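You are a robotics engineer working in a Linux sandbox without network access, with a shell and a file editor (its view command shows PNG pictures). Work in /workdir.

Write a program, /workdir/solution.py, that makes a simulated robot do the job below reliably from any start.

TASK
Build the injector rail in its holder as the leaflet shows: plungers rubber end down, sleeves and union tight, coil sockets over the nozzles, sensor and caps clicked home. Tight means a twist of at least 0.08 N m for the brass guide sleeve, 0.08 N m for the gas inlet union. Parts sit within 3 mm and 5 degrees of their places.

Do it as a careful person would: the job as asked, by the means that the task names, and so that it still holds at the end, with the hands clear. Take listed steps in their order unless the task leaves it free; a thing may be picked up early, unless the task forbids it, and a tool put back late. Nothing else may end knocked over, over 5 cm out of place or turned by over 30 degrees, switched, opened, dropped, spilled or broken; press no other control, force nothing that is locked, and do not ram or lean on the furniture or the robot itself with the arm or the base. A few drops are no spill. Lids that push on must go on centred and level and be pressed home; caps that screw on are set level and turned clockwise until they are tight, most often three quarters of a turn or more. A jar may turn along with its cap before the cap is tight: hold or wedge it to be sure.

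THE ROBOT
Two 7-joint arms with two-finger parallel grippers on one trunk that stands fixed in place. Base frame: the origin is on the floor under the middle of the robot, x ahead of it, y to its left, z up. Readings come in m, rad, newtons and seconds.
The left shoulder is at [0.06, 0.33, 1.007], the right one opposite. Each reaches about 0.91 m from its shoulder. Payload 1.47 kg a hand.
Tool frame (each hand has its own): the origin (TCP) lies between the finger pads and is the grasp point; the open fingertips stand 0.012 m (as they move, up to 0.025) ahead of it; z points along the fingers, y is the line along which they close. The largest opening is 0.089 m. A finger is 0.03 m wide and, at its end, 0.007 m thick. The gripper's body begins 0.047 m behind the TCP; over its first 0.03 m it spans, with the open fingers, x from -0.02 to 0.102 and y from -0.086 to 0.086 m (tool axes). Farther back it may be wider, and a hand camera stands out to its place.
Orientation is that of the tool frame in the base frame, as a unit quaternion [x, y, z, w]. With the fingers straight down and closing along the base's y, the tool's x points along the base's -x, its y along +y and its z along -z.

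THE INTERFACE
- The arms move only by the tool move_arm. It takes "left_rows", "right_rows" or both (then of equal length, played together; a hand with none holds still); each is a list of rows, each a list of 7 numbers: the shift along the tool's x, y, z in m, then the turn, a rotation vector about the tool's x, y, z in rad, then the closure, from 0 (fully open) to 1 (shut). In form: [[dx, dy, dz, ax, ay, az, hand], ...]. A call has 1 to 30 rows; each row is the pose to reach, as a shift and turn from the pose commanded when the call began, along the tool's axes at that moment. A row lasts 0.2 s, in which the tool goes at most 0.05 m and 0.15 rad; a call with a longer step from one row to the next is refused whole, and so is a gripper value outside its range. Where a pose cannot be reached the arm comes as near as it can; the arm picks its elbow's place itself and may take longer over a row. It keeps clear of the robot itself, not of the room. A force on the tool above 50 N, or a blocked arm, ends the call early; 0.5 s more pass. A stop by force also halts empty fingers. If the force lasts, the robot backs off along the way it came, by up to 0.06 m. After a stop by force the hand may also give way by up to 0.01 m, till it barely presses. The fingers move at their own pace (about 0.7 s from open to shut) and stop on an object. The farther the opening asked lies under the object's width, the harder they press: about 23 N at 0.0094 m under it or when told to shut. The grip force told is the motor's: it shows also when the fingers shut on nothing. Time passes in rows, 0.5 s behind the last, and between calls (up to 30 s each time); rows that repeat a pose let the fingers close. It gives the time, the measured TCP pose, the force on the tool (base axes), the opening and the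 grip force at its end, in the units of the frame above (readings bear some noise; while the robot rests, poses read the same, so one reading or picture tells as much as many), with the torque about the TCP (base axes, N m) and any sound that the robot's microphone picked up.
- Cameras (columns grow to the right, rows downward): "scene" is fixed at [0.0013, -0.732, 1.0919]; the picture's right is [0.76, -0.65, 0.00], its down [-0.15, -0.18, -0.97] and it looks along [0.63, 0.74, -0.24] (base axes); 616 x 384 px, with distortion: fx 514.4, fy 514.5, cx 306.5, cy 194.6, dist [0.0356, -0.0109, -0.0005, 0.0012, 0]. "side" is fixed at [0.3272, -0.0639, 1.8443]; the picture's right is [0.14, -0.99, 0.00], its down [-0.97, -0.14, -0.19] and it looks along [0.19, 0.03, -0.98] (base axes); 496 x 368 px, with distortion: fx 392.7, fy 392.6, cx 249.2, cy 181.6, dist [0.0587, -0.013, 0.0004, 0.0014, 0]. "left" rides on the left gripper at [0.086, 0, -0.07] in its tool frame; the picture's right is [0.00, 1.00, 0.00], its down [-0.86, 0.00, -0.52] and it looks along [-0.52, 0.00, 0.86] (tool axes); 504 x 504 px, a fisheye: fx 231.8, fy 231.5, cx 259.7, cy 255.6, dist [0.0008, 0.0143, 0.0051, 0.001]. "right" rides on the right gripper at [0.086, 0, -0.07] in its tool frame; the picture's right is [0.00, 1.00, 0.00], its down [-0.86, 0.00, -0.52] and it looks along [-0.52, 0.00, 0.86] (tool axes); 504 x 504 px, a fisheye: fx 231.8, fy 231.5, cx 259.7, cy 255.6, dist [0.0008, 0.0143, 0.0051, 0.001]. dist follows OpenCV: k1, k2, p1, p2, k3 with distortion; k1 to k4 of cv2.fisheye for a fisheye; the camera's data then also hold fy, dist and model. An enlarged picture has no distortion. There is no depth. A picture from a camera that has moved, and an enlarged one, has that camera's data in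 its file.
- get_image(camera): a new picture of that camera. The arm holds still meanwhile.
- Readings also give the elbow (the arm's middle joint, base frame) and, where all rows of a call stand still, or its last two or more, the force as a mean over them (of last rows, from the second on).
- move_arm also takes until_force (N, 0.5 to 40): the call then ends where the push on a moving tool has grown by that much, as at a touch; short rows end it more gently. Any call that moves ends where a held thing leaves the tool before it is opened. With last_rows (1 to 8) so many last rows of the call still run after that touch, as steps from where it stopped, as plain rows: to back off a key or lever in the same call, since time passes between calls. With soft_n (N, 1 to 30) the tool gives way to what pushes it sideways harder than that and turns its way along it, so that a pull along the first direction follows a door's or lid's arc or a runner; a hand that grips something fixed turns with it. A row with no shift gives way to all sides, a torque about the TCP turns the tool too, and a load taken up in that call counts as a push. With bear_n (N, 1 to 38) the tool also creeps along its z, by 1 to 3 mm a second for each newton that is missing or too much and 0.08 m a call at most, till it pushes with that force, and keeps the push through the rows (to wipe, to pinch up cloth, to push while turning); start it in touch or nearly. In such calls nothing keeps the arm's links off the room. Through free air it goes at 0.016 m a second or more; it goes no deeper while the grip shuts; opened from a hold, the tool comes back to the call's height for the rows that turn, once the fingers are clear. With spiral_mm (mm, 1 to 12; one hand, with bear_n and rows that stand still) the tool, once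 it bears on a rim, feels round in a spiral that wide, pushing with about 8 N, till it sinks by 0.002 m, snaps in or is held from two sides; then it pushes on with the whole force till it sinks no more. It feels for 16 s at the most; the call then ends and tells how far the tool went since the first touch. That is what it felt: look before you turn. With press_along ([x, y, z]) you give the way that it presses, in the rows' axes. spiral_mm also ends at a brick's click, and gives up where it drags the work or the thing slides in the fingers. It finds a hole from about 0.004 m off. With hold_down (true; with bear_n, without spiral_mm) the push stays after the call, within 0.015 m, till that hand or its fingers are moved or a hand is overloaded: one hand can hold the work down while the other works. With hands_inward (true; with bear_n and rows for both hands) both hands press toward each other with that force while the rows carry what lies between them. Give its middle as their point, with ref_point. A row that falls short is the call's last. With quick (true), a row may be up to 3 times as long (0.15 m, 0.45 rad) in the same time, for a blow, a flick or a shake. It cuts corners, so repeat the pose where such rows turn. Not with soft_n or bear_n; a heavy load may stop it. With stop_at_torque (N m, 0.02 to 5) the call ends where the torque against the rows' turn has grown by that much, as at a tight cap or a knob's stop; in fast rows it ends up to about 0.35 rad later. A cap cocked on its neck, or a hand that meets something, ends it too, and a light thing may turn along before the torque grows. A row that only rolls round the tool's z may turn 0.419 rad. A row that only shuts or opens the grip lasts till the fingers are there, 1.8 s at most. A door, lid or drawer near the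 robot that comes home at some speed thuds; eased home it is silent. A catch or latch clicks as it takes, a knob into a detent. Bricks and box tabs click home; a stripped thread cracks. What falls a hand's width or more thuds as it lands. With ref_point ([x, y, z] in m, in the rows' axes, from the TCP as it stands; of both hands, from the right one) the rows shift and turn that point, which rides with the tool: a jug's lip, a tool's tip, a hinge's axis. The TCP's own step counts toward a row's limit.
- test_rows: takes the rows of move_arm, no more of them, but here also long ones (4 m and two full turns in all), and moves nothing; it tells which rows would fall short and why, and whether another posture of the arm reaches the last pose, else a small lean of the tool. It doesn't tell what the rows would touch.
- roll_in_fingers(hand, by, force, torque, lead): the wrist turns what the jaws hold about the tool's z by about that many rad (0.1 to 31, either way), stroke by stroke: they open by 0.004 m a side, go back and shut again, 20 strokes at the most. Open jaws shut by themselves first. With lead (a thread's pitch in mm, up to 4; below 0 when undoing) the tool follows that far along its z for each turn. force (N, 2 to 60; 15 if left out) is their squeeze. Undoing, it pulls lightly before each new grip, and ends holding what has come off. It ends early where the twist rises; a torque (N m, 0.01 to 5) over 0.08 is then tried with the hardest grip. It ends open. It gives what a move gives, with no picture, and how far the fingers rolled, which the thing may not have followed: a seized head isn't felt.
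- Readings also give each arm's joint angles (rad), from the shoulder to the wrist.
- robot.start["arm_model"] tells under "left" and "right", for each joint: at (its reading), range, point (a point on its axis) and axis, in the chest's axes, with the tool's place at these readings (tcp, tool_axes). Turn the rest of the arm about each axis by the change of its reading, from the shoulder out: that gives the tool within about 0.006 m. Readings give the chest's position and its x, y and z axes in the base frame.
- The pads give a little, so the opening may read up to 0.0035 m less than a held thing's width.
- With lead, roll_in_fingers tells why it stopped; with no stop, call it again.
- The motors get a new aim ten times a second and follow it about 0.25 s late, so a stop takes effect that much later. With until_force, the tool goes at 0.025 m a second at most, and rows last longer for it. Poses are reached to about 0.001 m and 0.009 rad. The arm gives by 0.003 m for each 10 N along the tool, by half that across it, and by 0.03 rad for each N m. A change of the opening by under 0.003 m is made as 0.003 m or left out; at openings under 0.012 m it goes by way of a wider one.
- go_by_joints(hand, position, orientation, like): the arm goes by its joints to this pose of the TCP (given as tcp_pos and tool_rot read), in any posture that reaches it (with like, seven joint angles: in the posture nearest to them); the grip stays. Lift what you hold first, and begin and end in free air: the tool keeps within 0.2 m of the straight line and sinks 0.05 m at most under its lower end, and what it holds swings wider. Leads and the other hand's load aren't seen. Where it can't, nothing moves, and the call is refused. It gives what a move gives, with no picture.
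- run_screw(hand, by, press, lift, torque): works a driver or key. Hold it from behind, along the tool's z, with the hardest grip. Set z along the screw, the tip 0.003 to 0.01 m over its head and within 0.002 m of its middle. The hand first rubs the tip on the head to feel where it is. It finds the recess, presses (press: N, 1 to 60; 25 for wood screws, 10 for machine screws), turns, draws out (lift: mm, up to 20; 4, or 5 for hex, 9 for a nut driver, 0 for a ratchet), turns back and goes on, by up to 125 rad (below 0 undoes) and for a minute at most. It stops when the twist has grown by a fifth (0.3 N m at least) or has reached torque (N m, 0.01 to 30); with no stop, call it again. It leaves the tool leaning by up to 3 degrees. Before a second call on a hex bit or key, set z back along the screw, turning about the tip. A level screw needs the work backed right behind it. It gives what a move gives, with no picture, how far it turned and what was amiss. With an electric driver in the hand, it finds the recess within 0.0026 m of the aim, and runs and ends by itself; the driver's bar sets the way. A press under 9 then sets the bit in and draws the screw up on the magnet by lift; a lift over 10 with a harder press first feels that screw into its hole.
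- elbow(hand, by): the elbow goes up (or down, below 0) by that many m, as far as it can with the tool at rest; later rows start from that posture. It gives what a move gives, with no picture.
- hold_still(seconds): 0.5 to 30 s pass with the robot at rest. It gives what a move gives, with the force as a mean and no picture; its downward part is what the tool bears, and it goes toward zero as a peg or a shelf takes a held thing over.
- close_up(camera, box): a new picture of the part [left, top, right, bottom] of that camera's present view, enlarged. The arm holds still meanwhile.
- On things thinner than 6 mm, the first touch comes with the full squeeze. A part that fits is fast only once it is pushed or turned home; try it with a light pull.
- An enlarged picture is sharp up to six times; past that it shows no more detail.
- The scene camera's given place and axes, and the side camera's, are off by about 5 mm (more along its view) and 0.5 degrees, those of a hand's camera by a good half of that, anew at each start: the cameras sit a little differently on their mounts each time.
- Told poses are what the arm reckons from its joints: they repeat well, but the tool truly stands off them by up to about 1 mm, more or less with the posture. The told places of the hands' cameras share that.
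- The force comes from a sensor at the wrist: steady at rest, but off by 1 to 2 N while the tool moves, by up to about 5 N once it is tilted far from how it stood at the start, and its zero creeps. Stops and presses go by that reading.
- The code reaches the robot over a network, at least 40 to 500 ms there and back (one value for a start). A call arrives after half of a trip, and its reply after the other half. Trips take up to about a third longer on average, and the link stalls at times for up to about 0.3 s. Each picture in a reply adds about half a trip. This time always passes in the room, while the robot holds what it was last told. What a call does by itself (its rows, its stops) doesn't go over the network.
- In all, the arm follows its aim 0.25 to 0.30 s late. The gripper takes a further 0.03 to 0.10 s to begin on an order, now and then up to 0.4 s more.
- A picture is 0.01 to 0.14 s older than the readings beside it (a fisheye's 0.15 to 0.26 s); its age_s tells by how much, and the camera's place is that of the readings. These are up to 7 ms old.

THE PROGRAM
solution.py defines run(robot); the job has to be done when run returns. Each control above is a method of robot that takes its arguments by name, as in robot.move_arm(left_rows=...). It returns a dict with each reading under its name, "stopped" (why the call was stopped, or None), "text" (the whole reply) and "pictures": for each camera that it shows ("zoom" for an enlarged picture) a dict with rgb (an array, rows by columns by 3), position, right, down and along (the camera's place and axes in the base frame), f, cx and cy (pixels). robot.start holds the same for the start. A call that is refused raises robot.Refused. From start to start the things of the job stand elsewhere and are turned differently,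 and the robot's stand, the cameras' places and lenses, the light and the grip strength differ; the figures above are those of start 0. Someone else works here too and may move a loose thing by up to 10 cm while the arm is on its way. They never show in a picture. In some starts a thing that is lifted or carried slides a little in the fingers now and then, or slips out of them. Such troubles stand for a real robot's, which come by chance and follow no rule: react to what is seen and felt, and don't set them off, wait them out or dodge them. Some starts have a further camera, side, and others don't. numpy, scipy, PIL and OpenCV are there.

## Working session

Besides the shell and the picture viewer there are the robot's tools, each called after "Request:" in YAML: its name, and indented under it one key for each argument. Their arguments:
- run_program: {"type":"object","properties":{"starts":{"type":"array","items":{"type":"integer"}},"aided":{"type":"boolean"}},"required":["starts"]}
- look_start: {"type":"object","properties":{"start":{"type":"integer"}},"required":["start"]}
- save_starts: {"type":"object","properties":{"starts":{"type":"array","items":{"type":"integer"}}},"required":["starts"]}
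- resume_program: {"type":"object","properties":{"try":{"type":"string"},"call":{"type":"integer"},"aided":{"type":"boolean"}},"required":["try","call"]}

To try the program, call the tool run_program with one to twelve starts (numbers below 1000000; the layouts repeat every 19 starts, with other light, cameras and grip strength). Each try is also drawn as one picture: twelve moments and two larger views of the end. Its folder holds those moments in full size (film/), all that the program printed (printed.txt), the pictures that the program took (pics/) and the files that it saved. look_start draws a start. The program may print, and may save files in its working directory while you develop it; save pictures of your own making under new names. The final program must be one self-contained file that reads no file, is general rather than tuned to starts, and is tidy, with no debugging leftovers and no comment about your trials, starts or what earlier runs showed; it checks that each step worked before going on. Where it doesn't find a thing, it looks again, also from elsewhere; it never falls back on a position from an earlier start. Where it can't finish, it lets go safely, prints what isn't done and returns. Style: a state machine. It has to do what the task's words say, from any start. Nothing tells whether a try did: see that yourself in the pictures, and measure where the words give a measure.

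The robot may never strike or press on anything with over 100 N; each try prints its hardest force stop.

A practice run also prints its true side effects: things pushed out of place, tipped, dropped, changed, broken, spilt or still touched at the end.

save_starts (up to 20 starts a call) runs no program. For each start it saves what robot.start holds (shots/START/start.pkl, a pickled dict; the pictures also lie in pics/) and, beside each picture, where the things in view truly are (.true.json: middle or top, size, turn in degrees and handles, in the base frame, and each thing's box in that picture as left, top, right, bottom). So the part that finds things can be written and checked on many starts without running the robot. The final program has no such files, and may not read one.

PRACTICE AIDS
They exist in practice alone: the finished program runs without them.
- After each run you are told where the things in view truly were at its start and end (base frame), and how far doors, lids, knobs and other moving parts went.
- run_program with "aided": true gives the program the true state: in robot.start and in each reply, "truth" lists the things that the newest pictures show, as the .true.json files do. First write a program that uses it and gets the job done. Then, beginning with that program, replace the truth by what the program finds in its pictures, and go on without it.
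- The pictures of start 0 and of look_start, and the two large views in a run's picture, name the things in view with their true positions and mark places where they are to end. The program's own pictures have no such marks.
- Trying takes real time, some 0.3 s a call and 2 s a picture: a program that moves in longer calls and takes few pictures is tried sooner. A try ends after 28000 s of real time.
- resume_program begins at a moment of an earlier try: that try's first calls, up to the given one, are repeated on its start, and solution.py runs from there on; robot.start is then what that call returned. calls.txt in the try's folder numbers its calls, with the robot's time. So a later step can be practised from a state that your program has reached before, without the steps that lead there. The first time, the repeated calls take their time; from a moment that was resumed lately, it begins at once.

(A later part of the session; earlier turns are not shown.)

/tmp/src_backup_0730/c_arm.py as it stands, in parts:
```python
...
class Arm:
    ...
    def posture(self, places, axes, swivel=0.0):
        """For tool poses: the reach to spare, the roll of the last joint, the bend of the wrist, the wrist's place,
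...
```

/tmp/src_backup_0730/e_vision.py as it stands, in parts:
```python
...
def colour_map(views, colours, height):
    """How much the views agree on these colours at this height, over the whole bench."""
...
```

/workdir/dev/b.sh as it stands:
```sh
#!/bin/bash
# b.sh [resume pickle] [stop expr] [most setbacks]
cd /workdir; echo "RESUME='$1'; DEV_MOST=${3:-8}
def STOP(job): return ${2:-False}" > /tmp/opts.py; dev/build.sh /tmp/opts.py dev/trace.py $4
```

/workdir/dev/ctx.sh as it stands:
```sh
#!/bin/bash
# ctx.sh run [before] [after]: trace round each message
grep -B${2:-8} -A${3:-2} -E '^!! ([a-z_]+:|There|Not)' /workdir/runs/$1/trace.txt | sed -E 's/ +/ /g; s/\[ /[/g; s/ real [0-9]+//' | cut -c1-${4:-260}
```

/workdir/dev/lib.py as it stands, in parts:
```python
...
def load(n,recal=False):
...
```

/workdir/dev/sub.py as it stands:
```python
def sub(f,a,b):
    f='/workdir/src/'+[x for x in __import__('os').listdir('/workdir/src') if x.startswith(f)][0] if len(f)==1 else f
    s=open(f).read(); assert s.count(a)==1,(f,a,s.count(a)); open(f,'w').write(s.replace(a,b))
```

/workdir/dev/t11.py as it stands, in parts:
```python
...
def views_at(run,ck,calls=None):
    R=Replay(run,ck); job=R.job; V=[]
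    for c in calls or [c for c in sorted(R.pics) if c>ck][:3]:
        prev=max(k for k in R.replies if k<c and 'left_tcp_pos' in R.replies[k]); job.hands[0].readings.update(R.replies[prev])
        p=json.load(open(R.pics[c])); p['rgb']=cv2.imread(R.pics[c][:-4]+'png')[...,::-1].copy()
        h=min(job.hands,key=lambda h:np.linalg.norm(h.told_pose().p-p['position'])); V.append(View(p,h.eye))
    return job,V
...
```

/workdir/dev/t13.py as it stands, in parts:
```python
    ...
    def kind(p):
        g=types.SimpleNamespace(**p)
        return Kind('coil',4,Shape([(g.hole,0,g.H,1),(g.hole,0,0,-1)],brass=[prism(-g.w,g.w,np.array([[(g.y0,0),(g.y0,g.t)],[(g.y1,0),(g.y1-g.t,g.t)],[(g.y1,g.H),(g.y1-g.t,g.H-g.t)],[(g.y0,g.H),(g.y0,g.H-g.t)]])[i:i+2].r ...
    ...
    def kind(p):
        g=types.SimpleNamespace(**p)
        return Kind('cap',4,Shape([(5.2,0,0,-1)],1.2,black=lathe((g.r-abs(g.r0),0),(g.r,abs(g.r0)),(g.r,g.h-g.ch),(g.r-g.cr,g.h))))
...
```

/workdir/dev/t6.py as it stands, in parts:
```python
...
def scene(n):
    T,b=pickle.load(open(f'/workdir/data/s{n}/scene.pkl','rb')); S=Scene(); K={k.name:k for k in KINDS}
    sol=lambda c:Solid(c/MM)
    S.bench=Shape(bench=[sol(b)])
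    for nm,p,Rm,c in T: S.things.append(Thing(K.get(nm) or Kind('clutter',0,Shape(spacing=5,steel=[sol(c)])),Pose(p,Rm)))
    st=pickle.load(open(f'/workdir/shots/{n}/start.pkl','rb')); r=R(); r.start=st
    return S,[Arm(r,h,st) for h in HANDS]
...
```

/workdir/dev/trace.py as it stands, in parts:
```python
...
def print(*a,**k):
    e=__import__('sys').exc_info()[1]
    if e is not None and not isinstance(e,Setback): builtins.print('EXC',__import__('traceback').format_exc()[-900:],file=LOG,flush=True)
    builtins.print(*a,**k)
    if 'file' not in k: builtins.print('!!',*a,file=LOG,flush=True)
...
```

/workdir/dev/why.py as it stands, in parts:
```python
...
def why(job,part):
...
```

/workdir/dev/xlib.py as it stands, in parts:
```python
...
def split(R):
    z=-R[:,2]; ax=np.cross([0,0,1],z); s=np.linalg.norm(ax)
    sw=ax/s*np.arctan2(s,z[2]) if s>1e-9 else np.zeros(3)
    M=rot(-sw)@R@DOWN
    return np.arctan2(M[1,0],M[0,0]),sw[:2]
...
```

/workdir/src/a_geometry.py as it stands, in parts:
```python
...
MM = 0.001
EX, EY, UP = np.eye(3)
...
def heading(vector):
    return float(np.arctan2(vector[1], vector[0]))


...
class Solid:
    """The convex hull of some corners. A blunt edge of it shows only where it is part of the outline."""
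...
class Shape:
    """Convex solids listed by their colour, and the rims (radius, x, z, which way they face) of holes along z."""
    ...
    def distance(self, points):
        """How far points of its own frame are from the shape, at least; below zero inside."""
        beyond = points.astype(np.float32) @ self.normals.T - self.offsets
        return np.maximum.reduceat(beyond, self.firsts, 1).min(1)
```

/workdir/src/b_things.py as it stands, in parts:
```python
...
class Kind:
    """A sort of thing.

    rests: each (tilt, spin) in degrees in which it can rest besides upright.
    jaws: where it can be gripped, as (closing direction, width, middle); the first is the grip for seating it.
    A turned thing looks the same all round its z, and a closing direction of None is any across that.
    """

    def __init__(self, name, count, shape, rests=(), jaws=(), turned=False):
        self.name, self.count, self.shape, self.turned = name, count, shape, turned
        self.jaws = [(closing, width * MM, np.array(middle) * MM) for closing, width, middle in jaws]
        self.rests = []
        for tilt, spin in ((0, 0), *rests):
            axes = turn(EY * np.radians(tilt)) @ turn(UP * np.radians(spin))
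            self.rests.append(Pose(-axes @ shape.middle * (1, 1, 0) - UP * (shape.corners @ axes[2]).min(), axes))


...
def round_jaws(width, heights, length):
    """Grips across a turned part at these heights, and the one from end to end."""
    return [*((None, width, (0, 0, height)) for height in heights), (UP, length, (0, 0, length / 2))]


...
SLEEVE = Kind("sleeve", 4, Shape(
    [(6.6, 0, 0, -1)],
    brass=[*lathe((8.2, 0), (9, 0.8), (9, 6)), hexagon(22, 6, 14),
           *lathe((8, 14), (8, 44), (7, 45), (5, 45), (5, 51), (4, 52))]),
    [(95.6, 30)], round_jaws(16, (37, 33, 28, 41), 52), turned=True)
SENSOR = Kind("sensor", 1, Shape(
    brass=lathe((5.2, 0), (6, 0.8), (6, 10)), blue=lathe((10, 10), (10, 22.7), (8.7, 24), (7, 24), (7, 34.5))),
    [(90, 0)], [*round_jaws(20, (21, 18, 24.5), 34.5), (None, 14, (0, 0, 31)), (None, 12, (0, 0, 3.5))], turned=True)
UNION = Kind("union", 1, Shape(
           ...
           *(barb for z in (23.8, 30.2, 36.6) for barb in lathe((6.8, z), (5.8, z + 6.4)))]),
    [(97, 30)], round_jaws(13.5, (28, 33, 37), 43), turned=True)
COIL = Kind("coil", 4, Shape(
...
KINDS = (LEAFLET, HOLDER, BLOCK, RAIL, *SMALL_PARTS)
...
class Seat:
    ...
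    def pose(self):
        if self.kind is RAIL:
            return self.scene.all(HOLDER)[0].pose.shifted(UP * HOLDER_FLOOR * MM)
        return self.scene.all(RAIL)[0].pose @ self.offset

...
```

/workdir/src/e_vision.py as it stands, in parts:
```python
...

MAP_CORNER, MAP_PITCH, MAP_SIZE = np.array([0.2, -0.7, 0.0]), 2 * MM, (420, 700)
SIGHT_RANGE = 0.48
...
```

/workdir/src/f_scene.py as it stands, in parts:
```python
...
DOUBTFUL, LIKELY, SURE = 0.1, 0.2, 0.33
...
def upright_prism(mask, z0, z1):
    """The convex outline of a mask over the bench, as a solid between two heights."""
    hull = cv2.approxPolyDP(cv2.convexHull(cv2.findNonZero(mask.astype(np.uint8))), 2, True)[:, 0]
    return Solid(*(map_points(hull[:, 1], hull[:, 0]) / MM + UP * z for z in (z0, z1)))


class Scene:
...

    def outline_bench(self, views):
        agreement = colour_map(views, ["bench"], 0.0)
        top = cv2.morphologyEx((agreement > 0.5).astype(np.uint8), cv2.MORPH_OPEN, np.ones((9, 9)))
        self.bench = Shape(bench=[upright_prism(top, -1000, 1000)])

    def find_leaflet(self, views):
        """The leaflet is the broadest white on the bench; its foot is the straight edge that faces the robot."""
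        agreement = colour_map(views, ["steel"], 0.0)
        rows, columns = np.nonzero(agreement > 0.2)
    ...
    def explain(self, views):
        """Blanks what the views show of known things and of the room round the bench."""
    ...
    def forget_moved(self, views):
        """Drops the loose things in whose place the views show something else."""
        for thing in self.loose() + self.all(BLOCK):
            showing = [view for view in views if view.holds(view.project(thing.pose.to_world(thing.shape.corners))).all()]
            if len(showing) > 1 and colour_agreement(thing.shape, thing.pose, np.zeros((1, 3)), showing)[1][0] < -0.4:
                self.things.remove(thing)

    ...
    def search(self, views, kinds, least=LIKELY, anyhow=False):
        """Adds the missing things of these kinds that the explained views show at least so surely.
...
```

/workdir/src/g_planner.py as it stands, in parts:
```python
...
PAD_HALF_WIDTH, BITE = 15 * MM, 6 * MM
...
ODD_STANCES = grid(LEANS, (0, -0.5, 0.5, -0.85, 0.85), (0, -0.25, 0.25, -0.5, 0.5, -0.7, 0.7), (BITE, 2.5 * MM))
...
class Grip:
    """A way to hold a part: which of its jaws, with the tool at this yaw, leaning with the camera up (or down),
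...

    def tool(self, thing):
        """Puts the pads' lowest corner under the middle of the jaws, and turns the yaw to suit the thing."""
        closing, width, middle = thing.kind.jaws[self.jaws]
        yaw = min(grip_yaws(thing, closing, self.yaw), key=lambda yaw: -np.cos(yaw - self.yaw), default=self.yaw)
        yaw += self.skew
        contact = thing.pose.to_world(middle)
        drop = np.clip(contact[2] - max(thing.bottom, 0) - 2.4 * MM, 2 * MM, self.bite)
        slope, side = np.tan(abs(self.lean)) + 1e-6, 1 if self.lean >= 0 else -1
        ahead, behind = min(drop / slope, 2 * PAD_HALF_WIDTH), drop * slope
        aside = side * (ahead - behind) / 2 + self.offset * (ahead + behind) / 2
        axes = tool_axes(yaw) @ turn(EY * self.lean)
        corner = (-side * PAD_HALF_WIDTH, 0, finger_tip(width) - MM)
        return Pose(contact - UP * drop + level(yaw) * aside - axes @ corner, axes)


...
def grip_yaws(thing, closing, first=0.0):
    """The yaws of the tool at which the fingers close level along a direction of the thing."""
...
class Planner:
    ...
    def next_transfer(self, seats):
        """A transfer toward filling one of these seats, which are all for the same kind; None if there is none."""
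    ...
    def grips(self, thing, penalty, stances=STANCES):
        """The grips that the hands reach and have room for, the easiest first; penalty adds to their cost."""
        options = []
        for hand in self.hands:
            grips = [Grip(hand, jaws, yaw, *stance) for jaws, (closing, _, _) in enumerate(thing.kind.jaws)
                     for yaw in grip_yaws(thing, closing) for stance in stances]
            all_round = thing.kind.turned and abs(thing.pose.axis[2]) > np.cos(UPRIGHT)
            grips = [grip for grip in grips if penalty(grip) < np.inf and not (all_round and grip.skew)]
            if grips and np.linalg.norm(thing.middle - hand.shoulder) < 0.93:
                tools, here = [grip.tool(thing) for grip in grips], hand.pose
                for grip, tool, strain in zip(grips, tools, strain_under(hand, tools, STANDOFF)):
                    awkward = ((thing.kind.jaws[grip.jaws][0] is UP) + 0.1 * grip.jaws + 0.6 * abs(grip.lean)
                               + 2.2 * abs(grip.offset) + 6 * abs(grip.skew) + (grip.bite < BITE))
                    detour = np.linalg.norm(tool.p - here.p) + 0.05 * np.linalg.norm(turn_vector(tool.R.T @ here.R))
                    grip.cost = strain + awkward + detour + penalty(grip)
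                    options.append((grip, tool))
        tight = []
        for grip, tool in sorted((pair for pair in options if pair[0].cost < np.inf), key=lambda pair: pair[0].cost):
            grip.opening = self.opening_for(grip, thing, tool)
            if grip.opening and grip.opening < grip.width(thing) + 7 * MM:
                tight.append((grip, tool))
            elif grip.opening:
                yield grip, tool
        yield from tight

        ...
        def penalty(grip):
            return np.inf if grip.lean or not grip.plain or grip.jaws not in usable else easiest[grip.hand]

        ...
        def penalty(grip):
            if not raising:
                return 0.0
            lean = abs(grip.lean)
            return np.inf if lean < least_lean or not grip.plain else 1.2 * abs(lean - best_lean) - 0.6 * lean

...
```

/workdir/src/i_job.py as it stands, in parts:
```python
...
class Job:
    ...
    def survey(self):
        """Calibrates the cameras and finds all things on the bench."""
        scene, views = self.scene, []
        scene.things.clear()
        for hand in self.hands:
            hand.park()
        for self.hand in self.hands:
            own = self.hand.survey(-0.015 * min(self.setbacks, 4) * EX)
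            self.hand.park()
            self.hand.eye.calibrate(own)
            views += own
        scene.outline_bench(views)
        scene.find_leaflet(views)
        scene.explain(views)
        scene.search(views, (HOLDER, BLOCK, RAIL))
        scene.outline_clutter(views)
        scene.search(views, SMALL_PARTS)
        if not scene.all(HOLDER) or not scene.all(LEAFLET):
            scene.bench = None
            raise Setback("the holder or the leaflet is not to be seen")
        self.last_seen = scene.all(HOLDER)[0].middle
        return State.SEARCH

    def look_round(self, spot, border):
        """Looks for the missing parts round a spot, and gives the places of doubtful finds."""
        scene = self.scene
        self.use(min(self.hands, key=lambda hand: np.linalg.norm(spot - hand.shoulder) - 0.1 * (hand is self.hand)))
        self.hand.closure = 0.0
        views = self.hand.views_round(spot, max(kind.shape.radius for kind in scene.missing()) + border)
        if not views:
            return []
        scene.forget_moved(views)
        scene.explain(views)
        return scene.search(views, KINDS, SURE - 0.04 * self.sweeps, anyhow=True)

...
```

View /workdir/pics/t.png

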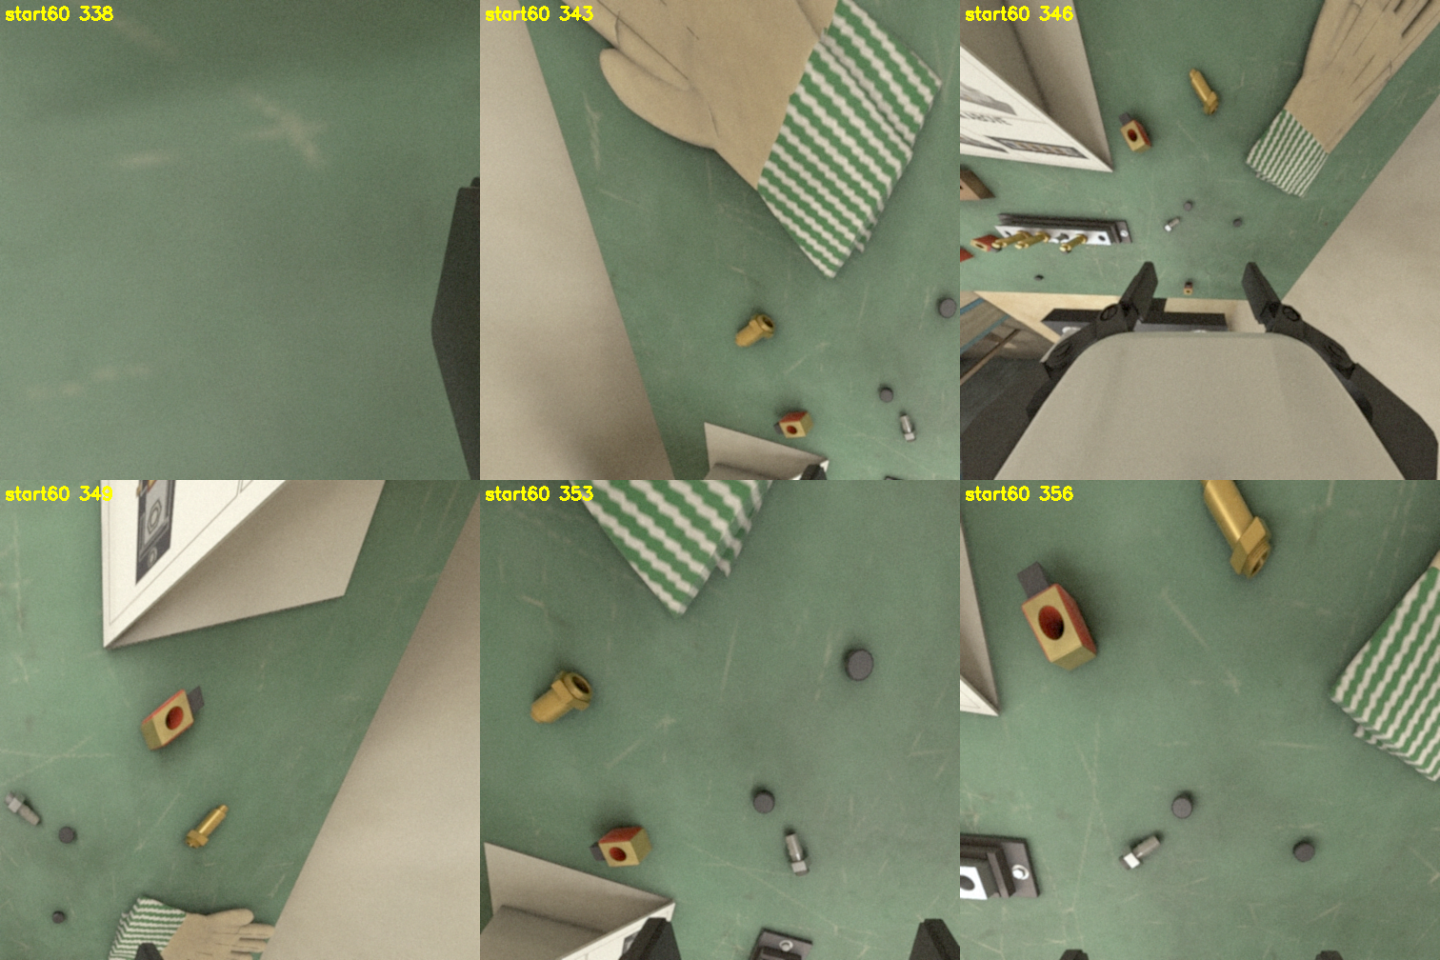

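```bash
cd /workdir && cat > /tmp/q.py <<'E'
__name__='x'
exec(open('/workdir/dev/t11.py').read())
job,V=views_at('032_start60',340); S=job.scene
print(np.unique(S.bench.corners[:,:2].round(3),axis=0))
print(S.bench.distance(np.array([[0.937,-0.277,0]])))
for t in S.things:
    if t.kind.name=='clutter': print(np.unique(t.shape.corners[:,:2].round(3),axis=0), t.shape.distance(np.array([[0.937,-0.277,0.01]])))
for n in range(19):
    T,b=pickle.load(open(f'/workdir/data/s{n}/scene.pkl','rb')); print(n,b.min(0)[:2],b.max(0)[:2],len(b)//2)
E
python /tmp/q.py
```

```text
[[ 0.39 -0.64]
 [ 0.4   0.7 ]
 [ 0.62  0.7 ]
 [ 0.71  0.67]
 [ 0.77 -0.65]
 [ 0.77  0.64]
 [ 0.83  0.59]
 [ 0.84 -0.59]
 [ 0.86 -0.55]
 [ 0.87  0.53]
 [ 0.9   0.45]
 [ 0.92 -0.37]
 [ 0.92  0.34]
 [ 0.93 -0.32]]
[0.01]
[[ 0.8  -0.51]
 [ 0.83 -0.39]
 [ 0.86 -0.37]
 [ 0.86 -0.52]
 [ 0.89 -0.37]
 [ 0.9  -0.39]] [0.1]
0 [ 0.39 -0.65] [0.93 0.7 ] 15
1 [ 0.34 -0.7 ] [0.93 0.65] 15
2 [ 0.29 -0.6 ] [0.93 0.7 ] 13
3 [ 0.39 -0.65] [0.93 0.7 ] 14
4 [ 0.39 -0.7 ] [0.93 0.65] 13
5 [ 0.34 -0.6 ] [0.93 0.7 ] 14
6 [ 0.29 -0.59] [0.93 0.7 ] 13
7 [ 0.34 -0.69] [0.93 0.7 ] 18
8 [ 0.34 -0.7 ] [0.93 0.6 ] 14
9 [ 0.34 -0.65] [0.93 0.7 ] 15
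10 [ 0.34 -0.69] [0.93 0.7 ] 17
11 [ 0.39 -0.6 ] [0.93 0.7 ] 14
12 [ 0.34 -0.65] [0.93 0.7 ] 16
13 [ 0.34 -0.69] [0.93 0.7 ] 19
14 [ 0.24 -0.55] [0.93 0.7 ] 14
15 [ 0.29 -0.69] [0.93 0.7 ] 19
16 [ 0.39 -0.7 ] [0.93 0.64] 15
17 [ 0.29 -0.7 ] [0.93 0.69] 19
18 [ 0.34 -0.65] [0.93 0.7 ] 15
```

```bash
cd /workdir && cp -r src /tmp/src_backup_0810 && cat > /tmp/e.py <<'E'
exec(open('dev/sub.py').read())
sub('f','''    def outline_bench(self, views):
        agreement = colour_map(views, ["bench"], 0.0)
        top = cv2.morphologyEx((agreement > 0.5).astype(np.uint8), cv2.MORPH_OPEN, np.ones((9, 9)))
        self.bench = Shape(bench=[upright_prism(top, -1000, 1000)])
''','''    def outline_bench(self, views):
        """Widens the outline of the bench by what the views show of it."""
        agreement = colour_map(views, ["bench"], 0.0)
        top = cv2.morphologyEx((agreement > 0.5).astype(np.uint8), cv2.MORPH_OPEN, np.ones((9, 9)))
        if top.any():
            known = [self.bench.corners / MM] if self.bench else []
            self.bench = Shape(bench=[Solid(upright_prism(top, -1000, 1000).corners / MM, *known)])
''')
sub('i','''        scene.forget_moved(views)
        scene.explain(views)''','''        scene.outline_bench(views)
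        scene.forget_moved(views)
        scene.explain(views)''')
sub('e','''2 * MM, (420, 700)''','''2 * MM, (450, 700)''')
E
python /tmp/e.py; cat > /tmp/q.py <<'E'
__name__='x'
exec(open('/workdir/dev/t11.py').read())
job,V=views_at('032_start60',340); S=job.scene
S.outline_bench(V); print(np.unique(S.bench.corners[:,:2].round(3),axis=0).tolist(), len(S.bench.offsets))
S.forget_moved(V); S.explain(V); print(S.search(V,KINDS,SURE,anyhow=True)); t=S.things[-1]; print(t.kind.name,t.middle,np.degrees(heading(t.pose.axis)))
exec(open('/workdir/dev/why.py').read().split("if __name__")[0].split('\n',2)[2])
why(job,t)
E
python /tmp/q.py
```

```text
[[0.394, -0.644], [0.398, 0.696], [0.438, -0.282], [0.442, -0.346], [0.45, -0.174], [0.47, -0.438], [0.526, -0.026], [0.548, -0.554], [0.568, 0.018], [0.582, -0.586], [0.612, 0.052], [0.618, 0.698], [0.634, -0.622], [0.67, -0.64], [0.714, 0.672], [0.73, 0.106], [0.768, -0.646], [0.77, 0.64], [0.778, 0.116], [0.826, 0.59], [0.828, 0.118], [0.836, -0.586], [0.864, -0.548], [0.866, 0.534], [0.898, 0.454], [0.922, -0.368], [0.924, 0.34], [0.93, -0.322], [0.966, -0.644], [1.008, -0.59], [1.084, -0.444], [1.086, -0.08]] 15
[array([ 0.93, -0.28,  0.01]), array([ 0.93, -0.28,  0.01]), array([ 0.93, -0.28,  0.01]), array([ 0.93, -0.28,  0.01]), array([ 0.94, -0.28,  0.01]), array([ 0.92, -0.29,  0.02]), array([ 0.98, -0.5 ,  0.01])]
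sleeve [ 0.93 -0.28  0.01] 45.81123629755159
sleeve [ 0.93 -0.28  0.01] tilt 95.0 head 46.0 bottom -0.4007057932336796 in holder [330.12 249.79   7.66]
   []
   next None 1.4086658954620361
```

```bash
cd /workdir && cat > /tmp/e.py <<'E'
exec(open('dev/sub.py').read())
sub('f','''            known = [self.bench.corners / MM] if self.bench else []
            self.bench = Shape(bench=[Solid(upright_prism(top, -1000, 1000).corners / MM, *known)])
''','''            known = [self.bench.corners[np.unique(self.bench.solids[0].faces)] / MM] if self.bench else []
            self.bench = Shape(bench=[Solid(upright_prism(top, -1000, 1000).corners / MM, *known)])
''')
E
python /tmp/e.py; cat > /tmp/q.py <<'E'
__name__='x'
exec(open('/workdir/dev/t11.py').read())
job,V=views_at('032_start60',340); S=job.scene
S.outline_bench(V); S.explain(V); S.search(V,KINDS,SURE,anyhow=True); t=S.things[-1]; print(t.pose.p,t.pose.axis)
h=job.hands[1]; print(h.shoulder,np.linalg.norm(t.middle-h.shoulder))
SLEEVE.jaws.append((None,22*MM,np.array([0,0,10*MM])))
L=[]
for j,(c,_,_) in enumerate(SLEEVE.jaws):
  for yaw in grip_yaws(t,c):
    for st in ODD_STANCES:
        g=Grip(h,j,yaw,*st); T=g.tool(t); sp,roll,bend,w,ask=h.posture(T.p,T.R); L.append((sp/MM,j,np.degrees(yaw),np.degrees(st[0]),st[1],st[2],st[3]/MM,bend,ask,roll))
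L=np.array(sorted(L)[::-1]); 
for j in (0,2,4,5): print(L[L[:,1]==j][:3]); print(L[(L[:,1]==j)&(L[:,7]>0.33)][:3]); print()
E
python /tmp/q.py; grep -n "range" -A0 /dev/null; python - <<'E'
import pickle
st=pickle.load(open('/workdir/shots/0/start.pkl','rb')); print(st['arm_model']['right'])
E
```

```text
[ 0.92 -0.3   0.01] [ 0.69  0.71 -0.09]
[ 0.06 -0.33  0.27] 0.9121789407143244
[[  3.05   0.   225.81  60.     0.85  -0.7    2.5    0.02   3.14  -0.04]
 [  2.94   0.   225.81  60.     0.85  -0.7    6.     0.02   3.14   0.08]
 [  2.05   0.   225.81  55.     0.85  -0.7    6.     0.08   0.44  -0.22]]
[[ -4.46   0.   225.81  70.     0.85  -0.25   2.5    0.52   1.62  -1.83]
 [ -4.95   0.   225.81  70.     0.85  -0.25   6.     0.52   1.63  -1.84]
 [ -5.4    0.   225.81  50.     0.85  -0.5    6.     0.36   0.58  -0.69]]

[[  9.94   2.   225.81  60.     0.85  -0.7    6.     0.04   3.14  -0.03]
 [  9.39   2.   225.81  60.     0.85  -0.7    2.5    0.03   3.14   0.02]
 [  8.22   2.   225.81  60.     0.5   -0.7    2.5    0.03   3.14   0.06]]
[[  0.56   2.   225.81  70.     0.85  -0.25   2.5    0.53   1.67  -1.9 ]
 [  0.34   2.   225.81  70.     0.5   -0.25   2.5    0.53   1.66  -1.85]
 [  0.33   2.   225.81  70.     0.85  -0.25   6.     0.53   1.66  -1.89]]

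[[  7.5    4.   135.81  60.     0.85   0.7    6.     0.07   3.14   0.82]
 [  7.11   4.   135.81  60.     0.85   0.7    2.5    0.07   3.14   0.81]
 [  6.02   4.   135.81  60.     0.5    0.7    2.5    0.07   2.86   0.82]]
[[  2.75   4.   135.81  70.     0.85   0.5    2.5    0.35   1.92   2.07]
 [  2.47   4.   135.81  70.     0.85   0.5    6.     0.35   1.92   2.07]
 [  2.03   4.   135.81  70.     0.5    0.5    2.5    0.35   1.9    2.04]]

[[ 22.94   5.   225.81  60.     0.85  -0.7    6.     0.08   3.14  -0.36]
 [ 22.68   5.   225.81  60.     0.85  -0.7    2.5    0.08   3.14  -0.32]
 [ 21.75   5.   225.81  60.     0.5   -0.7    2.5    0.07   3.14  -0.31]]
[[  8.75   5.   225.81  70.     0.85  -0.25   2.5    0.57   1.8   -2.07]
 [  8.38   5.   225.81  70.     0.85  -0.25   6.     0.57   1.8   -2.07]
 [  7.93   5.   225.81  70.     0.5   -0.25   2.5    0.57   1.79  -2.06]]

{'at': [1.04842, -0.42481, -0.38153, 2.08794, -0.15516, 1.45246, -2.42444], 'range': [[-3.05433, 3.05433], [-2.02458, 2.05949], [-3.05433, 3.05433], [-0.05236, 3.15905], [-3.05433, 3.05433], [-1.65806, 3.10669], [-3.05433, 3.05433]], 'point': [[0.06, -0.33, 0.0], [0.06, -0.33, 0.0], [-0.0003, -0.4346, 0.267], [0.0388, -0.4059, 0.287], [0.31, -0.1857, 0.3227], [0.31, -0.1857, 0.3227], [0.3674, -0.1358, 0.2257]], 'axis': [[0.0, 0.0, 1.0], [-0.8666, 0.499, 0.0], [-0.2056, -0.3572, 0.9111], [-0.635, 0.7571, 0.1535], [0.7489, 0.6521, -0.118], [-0.6566, 0.7542, 0.0], [0.0, 0.0001, -1.0]], 'slides': [False, False, False, False, False, False, False], 'tcp': [0.3674, -0.1358, 0.0759], 'tool_axes': [[-1.0, 0.0008, 0.0], [0.0008, 1.0, 0.0001], [0.0, 0.0001, -1.0]]}
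```

```bash
cd /workdir && cat > /tmp/e.py <<'E'
exec(open('dev/sub.py').read())
sub('b','''    A turned thing looks the same all round its z, and a closing direction of None is any across that.
    """

    def __init__(self, name, count, shape, rests=(), jaws=(), turned=False):
        self.name, self.count, self.shape, self.turned = name, count, shape, turned
        self.jaws = [(closing, width * MM, np.array(middle) * MM) for closing, width, middle in jaws]
''','''    spare_jaws: the same for a last resort.
    A turned thing looks the same all round its z, and a closing direction of None is any across that.
    """

    def __init__(self, name, count, shape, rests=(), jaws=(), spare_jaws=(), turned=False):
        self.name, self.count, self.shape, self.turned, self.usual_jaws = name, count, shape, turned, len(jaws)
        self.jaws = [(closing, width * MM, np.array(middle) * MM) for closing, width, middle in (*jaws, *spare_jaws)]
''')
sub('b','''round_jaws(16, (37, 33, 28, 41), 52), turned=True)''','''round_jaws(16, (37, 33, 28, 41), 52), [(None, 24.3, (0, 0, 10))], turned=True)''')
sub('b','''[*round_jaws(20, (21, 18, 24.5), 34.5), (None, 14, (0, 0, 31)), (None, 12, (0, 0, 3.5))], turned=True)''','''round_jaws(20, (21, 18, 24.5), 34.5), [(None, 14, (0, 0, 31)), (None, 12, (0, 0, 3.5))], turned=True)''')
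sub('b','''round_jaws(13.5, (28, 33, 37), 43), turned=True)''','''round_jaws(13.5, (28, 33, 37), 43), [(None, 23.2, (0, 0, 12))], turned=True)''')
sub('g','''                    awkward = ((thing.kind.jaws[grip.jaws][0] is UP) + 0.1 * grip.jaws + 0.6 * abs(grip.lean)
                               + 2.2 * abs(grip.offset) + 6 * abs(grip.skew) + (grip.bite < BITE))
''','')
sub('g','''grip.cost = strain + awkward + detour + penalty(grip)''','''grip.cost = strain + grip.awkwardness(thing.kind) + detour + penalty(grip)''')
sub('g','''    def tool(self, thing):''','''    def awkwardness(self, kind):
        return ((kind.jaws[self.jaws][0] is UP) + 0.1 * self.jaws + 3 * (self.jaws >= kind.usual_jaws)
                + 0.6 * abs(self.lean) + 2.2 * abs(self.offset) + 6 * abs(self.skew) + (self.bite < BITE))

    def tool(self, thing):''')
E
python /tmp/e.py; cat > /tmp/q.py <<'E'
__name__='x'
exec(open('/workdir/dev/t11.py').read())
job,V=views_at('032_start60',340); S=job.scene
S.outline_bench(V); S.explain(V); S.search(V,KINDS,SURE,anyhow=True); t=S.things[-1]
exec(open('/workdir/dev/why.py').read().split("if __name__")[0].split('\n',2)[2])
why(job,t)
tr=job.planner.next_transfer([s for s in S.seats if not s.part and s.kind is SLEEVE]); print(tr and tr.grip)
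E
python /tmp/q.py; dev/b.sh /workdir/runs/032_start60/ck340.pkl "job.sweeps>0 or len(job.scene.built())>=9" 6
```

```text
sleeve [ 0.93 -0.28  0.01] tilt 95.0 head 46.0 bottom -0.4007057932336796 in holder [330.12 249.79   7.66]
   []
   next ('sleeve', array([0.52, 0.03, 0.01])) 2.492295265197754
Grip(hand=<x.Hand object at 0x7fa94a7b6710>, jaws=5, yaw=np.float64(3.941149561391205), lean=np.float64(1.1344640137963142), offset=np.float64(0.0), skew=np.float64(-0.25), bite=np.float64(0.0025), opening=np.float64(0.0458), cost=np.float64(8.067364006870363))
built 2308
```

Request:
resume_program:
  try: "032_start60"
  call: 340

```text
start 60: the program ran to its end; ended at 996 s after 66 calls; force stops 0; side effects: none; picture: runs/033_start60/film.png
truly, at the start (base frame, m): injector rail middle [0.531, -0.019, 0.755], turned -6.0 degrees; injector plunger middle [0.686, 0.381, 0.758], turned -136.0 degrees; injector coil middle [0.591, 0.401, 0.755], turned 94.0 degrees; injector plunger middle [0.774, 0.269, 0.768], turned -85.0 degrees; injector coil middle [0.633, 0.265, 0.755], turned -46.0 degrees; injector plunger middle [0.581, 0.321, 0.758], turned -168.0 degrees; injector coil middle [0.882, -0.166, 0.755], turned 115.0 degrees; injector plunger middle [0.78, 0.197, 0.768], turned -85.0 degrees; injector coil middle [0.488, -0.26, 0.755], turned 90.0 degrees; brass guide sleeve middle [0.77, -0.024, 0.75], turned 56.0 degrees; coil retaining cap middle [0.491, 0.249, 0.746], turned 76.0 degrees; brass guide sleeve middle [0.843, -0.271, 0.75], turned 83.0 degrees; coil retaining cap middle [0.615, 0.096, 0.746], turned 161.0 degrees; brass guide sleeve middle [0.499, -0.115, 0.75], turned 168.0 degrees; coil retaining cap middle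 [0.731, -0.379, 0.746], turned -60.0 degrees; brass guide sleeve middle [0.792, -0.18, 0.75], turned -68.0 degrees
truly, at the end (base frame, m): injector rail middle [0.675, 0.05, 0.763], turned -90.0 degrees; injector plunger middle [0.685, 0.07, 0.78], turned -132.0 degrees; injector coil middle [0.591, 0.401, 0.755], turned 94.0 degrees; injector plunger middle [0.685, -0.013, 0.78], turned -94.0 degrees; injector coil middle [0.633, 0.265, 0.755], turned -46.0 degrees; injector plunger middle [0.685, 0.112, 0.78], turned -170.0 degrees; injector coil middle [0.882, -0.166, 0.755], turned 115.0 degrees; injector plunger middle [0.685, 0.029, 0.78], turned -21.0 degrees; injector coil middle [0.488, -0.26, 0.755], turned 90.0 degrees; brass guide sleeve middle [0.685, -0.013, 0.799], turned -58.0 degrees; coil retaining cap middle [0.491, 0.249, 0.746], turned 76.0 degrees; brass guide sleeve middle [0.685, 0.029, 0.799], turned -101.0 degrees; coil retaining cap middle [0.615, 0.096, 0.746], turned 161.0 degrees; brass guide sleeve middle [0.685, 0.113, 0.799], turned 45.0 degrees; coil retaining cap middle [0.731, -0.379, 0.746], turned -60.0 degrees; brass guide sleeve middle [0.685, 0.071, 0.799], turned 46.0 degrees
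dev stop
real 91 s, cpu 12 s
```

```bash
cd /workdir; head -24 runs/033_start60/trace.txt | sed -E 's/ +/ /g' | cut -c1-220; echo ======; dev/ctx.sh 032_start66 7 12 240; echo =====;  dev/ctx.sh 032_start68 6 3 240 | tail -60
```

```text
SEARCH call 340 t 797 real 0
 anyhow 0.47 [ 0.93 -0.28 0.01] 93
 found [('sleeve', array([ 0.93, -0.28, 0.01]), 95)] doubts 
PLAN call 349 t 809 real 10
APPROACH call 349 t 809 real 13 sleeve [ 0.93 -0.28 0.01] tilt 95 right jaws 5 lean 65 skew -0.2 open 45.8 -> [0.52 0.03 0.01]
 measure sleeve share 0.73 n 1 first 0.73 d [ 0.03 0.48 -0.24] [ 0.17 0.02 -0.08]
GRASP call 352 t 822 real 17
 measure sleeve share 0.73 n 1 first 0.73 d [ 0.25 -0.15 0.15] [-0.03 0.02 0.02]
PUT_DOWN call 356 t 829 real 19
 measure sleeve load share 0.74 n 1 first 0.74 d [-0.49 -0.01 0.8 ] [-0.32 -0.42 0.17]
 361 move_arm {'until_force': 4} TOUCH w26.3 [1.6 0.2 0.5] 
 measure sleeve share 0.71 n 1 first 0.71 d [-0.55 0.28 -0.29] [-0.16 -0.01 0.07]
PLAN call 364 t 842 real 26
APPROACH call 364 t 842 real 26 sleeve [0.54 0.02 0.01] tilt 96 right jaws 0 lean -35 open 30.0 -> [0.54 0.02 0. ]
 measure sleeve share 0.78 n 1 first 0.78 d [-0.1 0.39 -0.56] [ 0.05 -0.06 0.07]
 work share 0.00 [0. 0. 0.] [-0. -0. -0.]
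GRASP call 372 t 864 real 32
 measure sleeve share 0.81 n 1 first 0.81 d [ 0.31 -0.3 -0.36] [-0.09 -0.03 -0.12]
PUT_DOWN call 376 t 870 real 35
 measure sleeve load share 0.79 n 1 first 0.79 d [-0.38 0.07 0.35] [0.12 0.06 0.4 ]
 380 move_arm {'until_force': 4} TOUCH w15.9 [ 1.1 0.6 -0.2] 
 measure sleeve share 0.73 n 1 first 0.73 d [ 0.02 -0.44 0.07] [ 0.52 -0.01 -0.27]
PLAN call 383 t 882 real 40
APPROACH call 383 t 882 real 40 sleeve [0.54 0.02 0.02] tilt 0 left jaws 0 lean 0 open 30.0 -> sleeve C
======
 measure coil share 0.85 n 1 first 0.85 d [-0.3 -0.21 1.08] [-0.06 -0.07 0.24]
PLAN call 574 t 1285
APPROACH call 574 t 1285 cap [0.71 0.03 0.01] tilt 0 left jaws 0 lean 0 open 27.8 -> cap A
 measure cap share 0.68 n 1 first 0.68 d [-1.02 0.89 0.44] [-0. 0. 1.87]
 work share 0.00 [0. 0. 0.] [0. -0. 0.]
GRASP call 581 t 1304
 582 move_arm {'until_force': 6} TOUCH w27.6 [-0.6 0.1 0.7] 
!! grasp: something is in the way of the fingers at a cap
RECOVER call 582 t 1306
SEARCH call 584 t 1312
PLAN call 584 t 1312
APPROACH call 584 t 1312 cap [0.71 0.03 0.01] tilt 0 left jaws 0 lean 0 open 33.8 -> cap A
 measure cap share 0.74 n 1 first 0.74 d [-0.38 -0.01 0.21] [-0. -0.01 1.7 ]
 work share 0.00 [0. 0. 0.] [0. -0. 0.]
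GRASP call 587 t 1315
 measure cap share 0.80 n 1 first 0.80 d [-0.11 -0.28 -0. ] [0. -0. 0.66]
ALIGN call 591 t 1321
 measure cap load share 0.76 n 1 first 0.76 d [-0. 0.77 0.67] [-0.02 -0.75 -0.01]
 work share 0.76 [0.74 0.51 -0.47] [0. 0. -0.02]
 measure cap load share 0.79 n 1 first 0.79 d [-0.34 -0.05 -0.04] [-0.05 0.02 -0. ]
=====
 389 move_arm {} stopped in row 5 (left hand): the held thing left the tool; the commanded pose is now the measured one w0.0 [0.4 1.2 -0.7] 
!! grasp: a sensor slipped out of the fingers
RECOVER call 389 t 917
SEARCH call 391 t 922
 found [('sensor', array([0.48, 0.15, 0.01]), 90)] doubts 
--
APPROACH call 570 t 1281 coil [0.5 0.08 0.02] tilt 0 left jaws 0 lean 0 open 42.0 -> coil B
 measure coil share 0.92 n 1 first 0.92 d [-0.18 0.86 0.24] [0. -0.02 -0.05]
GRASP call 576 t 1293
 measure coil share 0.92 n 1 first 0.92 d [0.4 0.32 -0.02] [0. -0.03 0.03]
ALIGN call 580 t 1298
 582 move_arm {} heard: thud stopped in row 7 (left hand): the held thing left the tool; the commanded pose is now the measured one w0.0 [0.3 0.3 -0.2] 
!! align: a coil slipped out of the fingers
RECOVER call 582 t 1300
SEARCH call 584 t 1303
 found [('coil', array([0.48, 0.12, 0.01]), 180)] doubts 
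--
GRASP call 597 t 1323
 measure coil share 0.92 n 1 first 0.92 d [-0.34 0.04 0.06] [0.01 0.02 0.01]
PUT_DOWN call 601 t 1329
 measure coil load share 0.89 n 1 first 0.89 d [0.28 -0.11 0.58] [-0.04 0.21 -0.02]
 605 move_arm {'until_force': 4} TOUCH w28.1 [0.3 0.1 0.1] 
 measure coil share 0.14 n 1 first 0.14 d [0. 0. 0.] [0. 0. 0.]
!! put_down: a coil did not stay as it was set down
RECOVER call 608 t 1339
SEARCH call 610 t 1344
 found [('coil', array([0.52, 0.12, 0.02]), 0)] doubts 
--
PLAN call 663 t 1416
APPROACH call 663 t 1416 cap [0.62 0.22 0.01] tilt 0 left jaws 0 lean 0 open 27.8 -> cap B
 measure cap share 0.87 n 1 first 0.87 d [-0.13 0.33 0.15] [0. -0.01 2.02]
 work share 0.96 [0.35 0.25 0.04] [0. 0. -0.01]
GRASP call 666 t 1419
 667 move_arm {'until_force': 6} TOUCH w26.9 [-0.3 0.8 0.5] 
!! grasp: something is in the way of the fingers at a cap
RECOVER call 667 t 1421
SEARCH call 669 t 1427
PLAN call 669 t 1427
--
APPROACH call 744 t 1533 cap [0.48 0.02 0.01] tilt 0 left jaws 0 lean 0 open 33.8 -> cap D
 measure cap share 0.75 n 1 first 0.75 d [0.36 0.87 0.22] [0.01 -0. -0.18]
GRASP call 750 t 1544
 measure cap share 0.80 n 1 first 0.80 d [-0.18 0.02 -0.18] [-0.01 -0.01 -0.26]
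ALIGN call 754 t 1549
 756 move_arm {} stopped in row 7 (left hand): the held thing left the tool; the commanded pose is now the measured one w0.0 [0.3 0.4 -0.2] 
!! align: a cap slipped out of the fingers
RECOVER call 756 t 1551
SEARCH call 758 t 1554
 anyhow 0.46 [0.64 -0.04 0.01] 2
--
GRASP call 776 t 1586
 measure cap share 0.61 n 1 first 0.61 d [-0.6 -0.12 0.77] [-1.31 0.01 0.61]
PUT_DOWN call 780 t 1592
 measure cap load share 0.84 n 1 first 0.84 d [-0.41 0.12 0.17] [-0.01 0.19 -0.02]
 784 move_arm {'until_force': 4} TOUCH w19.2 [0.1 -0.1 1.3] 
 measure cap share 0.25 n 1 first 0.25 d [0. 0. 0.] [0. 0. 0.]
!! put_down: a cap did not stay as it was set down
RECOVER call 787 t 1602
SEARCH call 789 t 1608
 anyhow 0.42 [0.48 0.01 0.01] 90
```

```bash
cd /workdir && for s in 62 64; do echo == $s; sed -n '/^INSPECT/,$p' runs/032_start$s/trace.txt | sed -E 's/ +/ /g' | cut -c1-200 | grep -v "measure cap\|measure sensor\|measure union"; done
```

```text
== 62
INSPECT call 605 t 1340 real 930
 work share 0.70 [ 0.28 0.52 -0.69] [ 0. -0. -0.09]
 measure coil share 0.83 n 1 first 0.83 d [-0.3 -0.14 0.23] [-0.05 0.15 0.87]
 measure coil share 0.83 n 1 first 0.83 d [0.1 0.27 0.15] [-0.02 -0.28 0.26]
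 measure coil share 0.79 n 1 first 0.79 d [0.09 0.08 0.27] [-0.09 -0.26 -5.39]
!! inspect: the coil C has shifted
 measure coil share 0.80 n 1 first 0.80 d [0.12 0.21 0.52] [-0.15 -0.08 -0.91]
PLAN call 615 t 1357 real 942
APPROACH call 615 t 1357 real 942 coil [0.63 0.08 0.06] tilt 0 left jaws 1 lean 0 open 56.7 -> coil C
 measure coil share 0.86 n 1 first 0.86 d [0.88 0.13 0.33] [-0.02 -0.02 0.07]
GRASP call 621 t 1372 real 947
 measure coil share 0.84 n 1 first 0.84 d [-0.06 0.09 0.09] [ 0.01 -0. -0.04]
INSERT call 624 t 1377 real 950
 625 move_arm {'until_force': 5} TOUCH w42.2 [-2.4 0.3 -1.3] [ 0.73 0.24 -0.69] [ 0.05 -0.11 0.32]
 measure coil load share 0.81 n 1 first 0.81 d [ 0.39 0.15 -0.13] [ 0.09 0.11 -0.11]
FASTEN call 626 t 1378 real 952
 627 move_arm {} w49.2 [-2.4 0.2 -1.8] 
 628 move_arm {} w49.2 [-1.8 0.1 -1.5] 
VERIFY call 628 t 1381 real 953
 work share 0.75 [ 0.67 0.04 -0.24] [ 0. -0.01 0.07]
 measure coil share 0.83 n 1 first 0.83 d [ 0.88 -0.37 0.7 ] [-0.16 0.26 -0.24]
PLAN call 629 t 1381 real 954
INSPECT call 629 t 1381 real 954
 work share 0.73 [ 0.19 -0.03 0.11] [-0.01 -0. -0.05]
 measure coil share 0.78 n 1 first 0.78 d [ 0.11 -0.17 0.3 ] [ 0.13 -0.5 -0.12]
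 measure coil share 0.77 n 1 first 0.77 d [ 0.01 -0.09 0.28] [ 0.51 -0.09 -0.19]
 measure coil share 0.80 n 1 first 0.80 d [0.01 0.27 0.42] [ 0.26 -0.3 -0.1 ]
 measure coil share 0.79 n 1 first 0.79 d [-0.03 -0.09 0.13] [ 0.62 -0.06 0.16]
FINISH call 638 t 1392 real 965
!! The injector rail is built.
!! real 969 s, cpu 77 s
== 64
INSPECT call 576 t 1236 real 910
 work share 0.64 [0.42 0.05 0.73] [ 0. -0.02 -0.14]
 measure coil share 0.78 n 1 first 0.78 d [0.07 0.25 0.54] [-0.1 -0.4 7. ]
!! inspect: the coil A has shifted
 measure coil share 0.75 n 1 first 0.75 d [0.15 0.15 0.15] [-0.27 -0.5 -0.02]
 measure coil share 0.77 n 1 first 0.77 d [0.27 0.18 0.13] [ 0.04 -0.31 -2.56]
 measure coil share 0.78 n 1 first 0.78 d [ 0.36 -0.07 0.05] [-0.4 -0.55 1.56]
PLAN call 585 t 1247 real 918
APPROACH call 585 t 1247 real 918 coil [0.64 0.06 0.06] tilt 0 left jaws 1 lean 0 open 56.7 -> coil A
 measure coil share 0.85 n 1 first 0.85 d [-0.21 0.14 0.29] [-0.01 0.01 0.42]
GRASP call 588 t 1253 real 920
 measure coil share 0.84 n 1 first 0.84 d [-0.01 -0.01 0.13] [-0.02 -0.03 0.08]
INSERT call 591 t 1258 real 923
 592 move_arm {'until_force': 5} TOUCH w42.1 [-1.3 1.7 2.2] [ 0.75 -0.14 -1.16] [-0.13 -0.39 -0.43]
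 measure coil load share 0.84 n 1 first 0.84 d [ 0.24 0.66 -0.34] [-0.12 -0.2 0.18]
FASTEN call 593 t 1259 real 926
 594 move_arm {} w49.3 [-0.3 1.4 1.9] 
 595 move_arm {} w49.3 [-0.4 1.9 1.8] 
VERIFY call 595 t 1262 real 928
 work share 0.77 [-0.07 0.22 -0.14] [ 0. 0.01 -0.09]
 measure coil share 0.86 n 1 first 0.86 d [-0.36 0.59 0.72] [-0.05 -0.26 0.28]
PLAN call 596 t 1262 real 929
INSPECT call 596 t 1262 real 929
 work share 0.71 [-0.02 -0.12 -0.24] [-0. -0.02 -0.02]
 measure coil share 0.78 n 1 first 0.78 d [0.12 0.23 0.53] [-0.02 -0.06 -0.42]
 measure coil share 0.75 n 1 first 0.75 d [ 0.09 -0.06 0.14] [-0.15 -0. -0.05]
 measure coil share 0.78 n 1 first 0.78 d [ 0.12 -0.01 -0.21] [ 0.1 0.26 -0.2 ]
 measure coil share 0.79 n 1 first 0.79 d [ 0.16 0.03 -0.28] [-0.07 0.14 -0.19]
FINISH call 606 t 1280 real 941
!! The injector rail is built.
!! real 944 s, cpu 68 s
```

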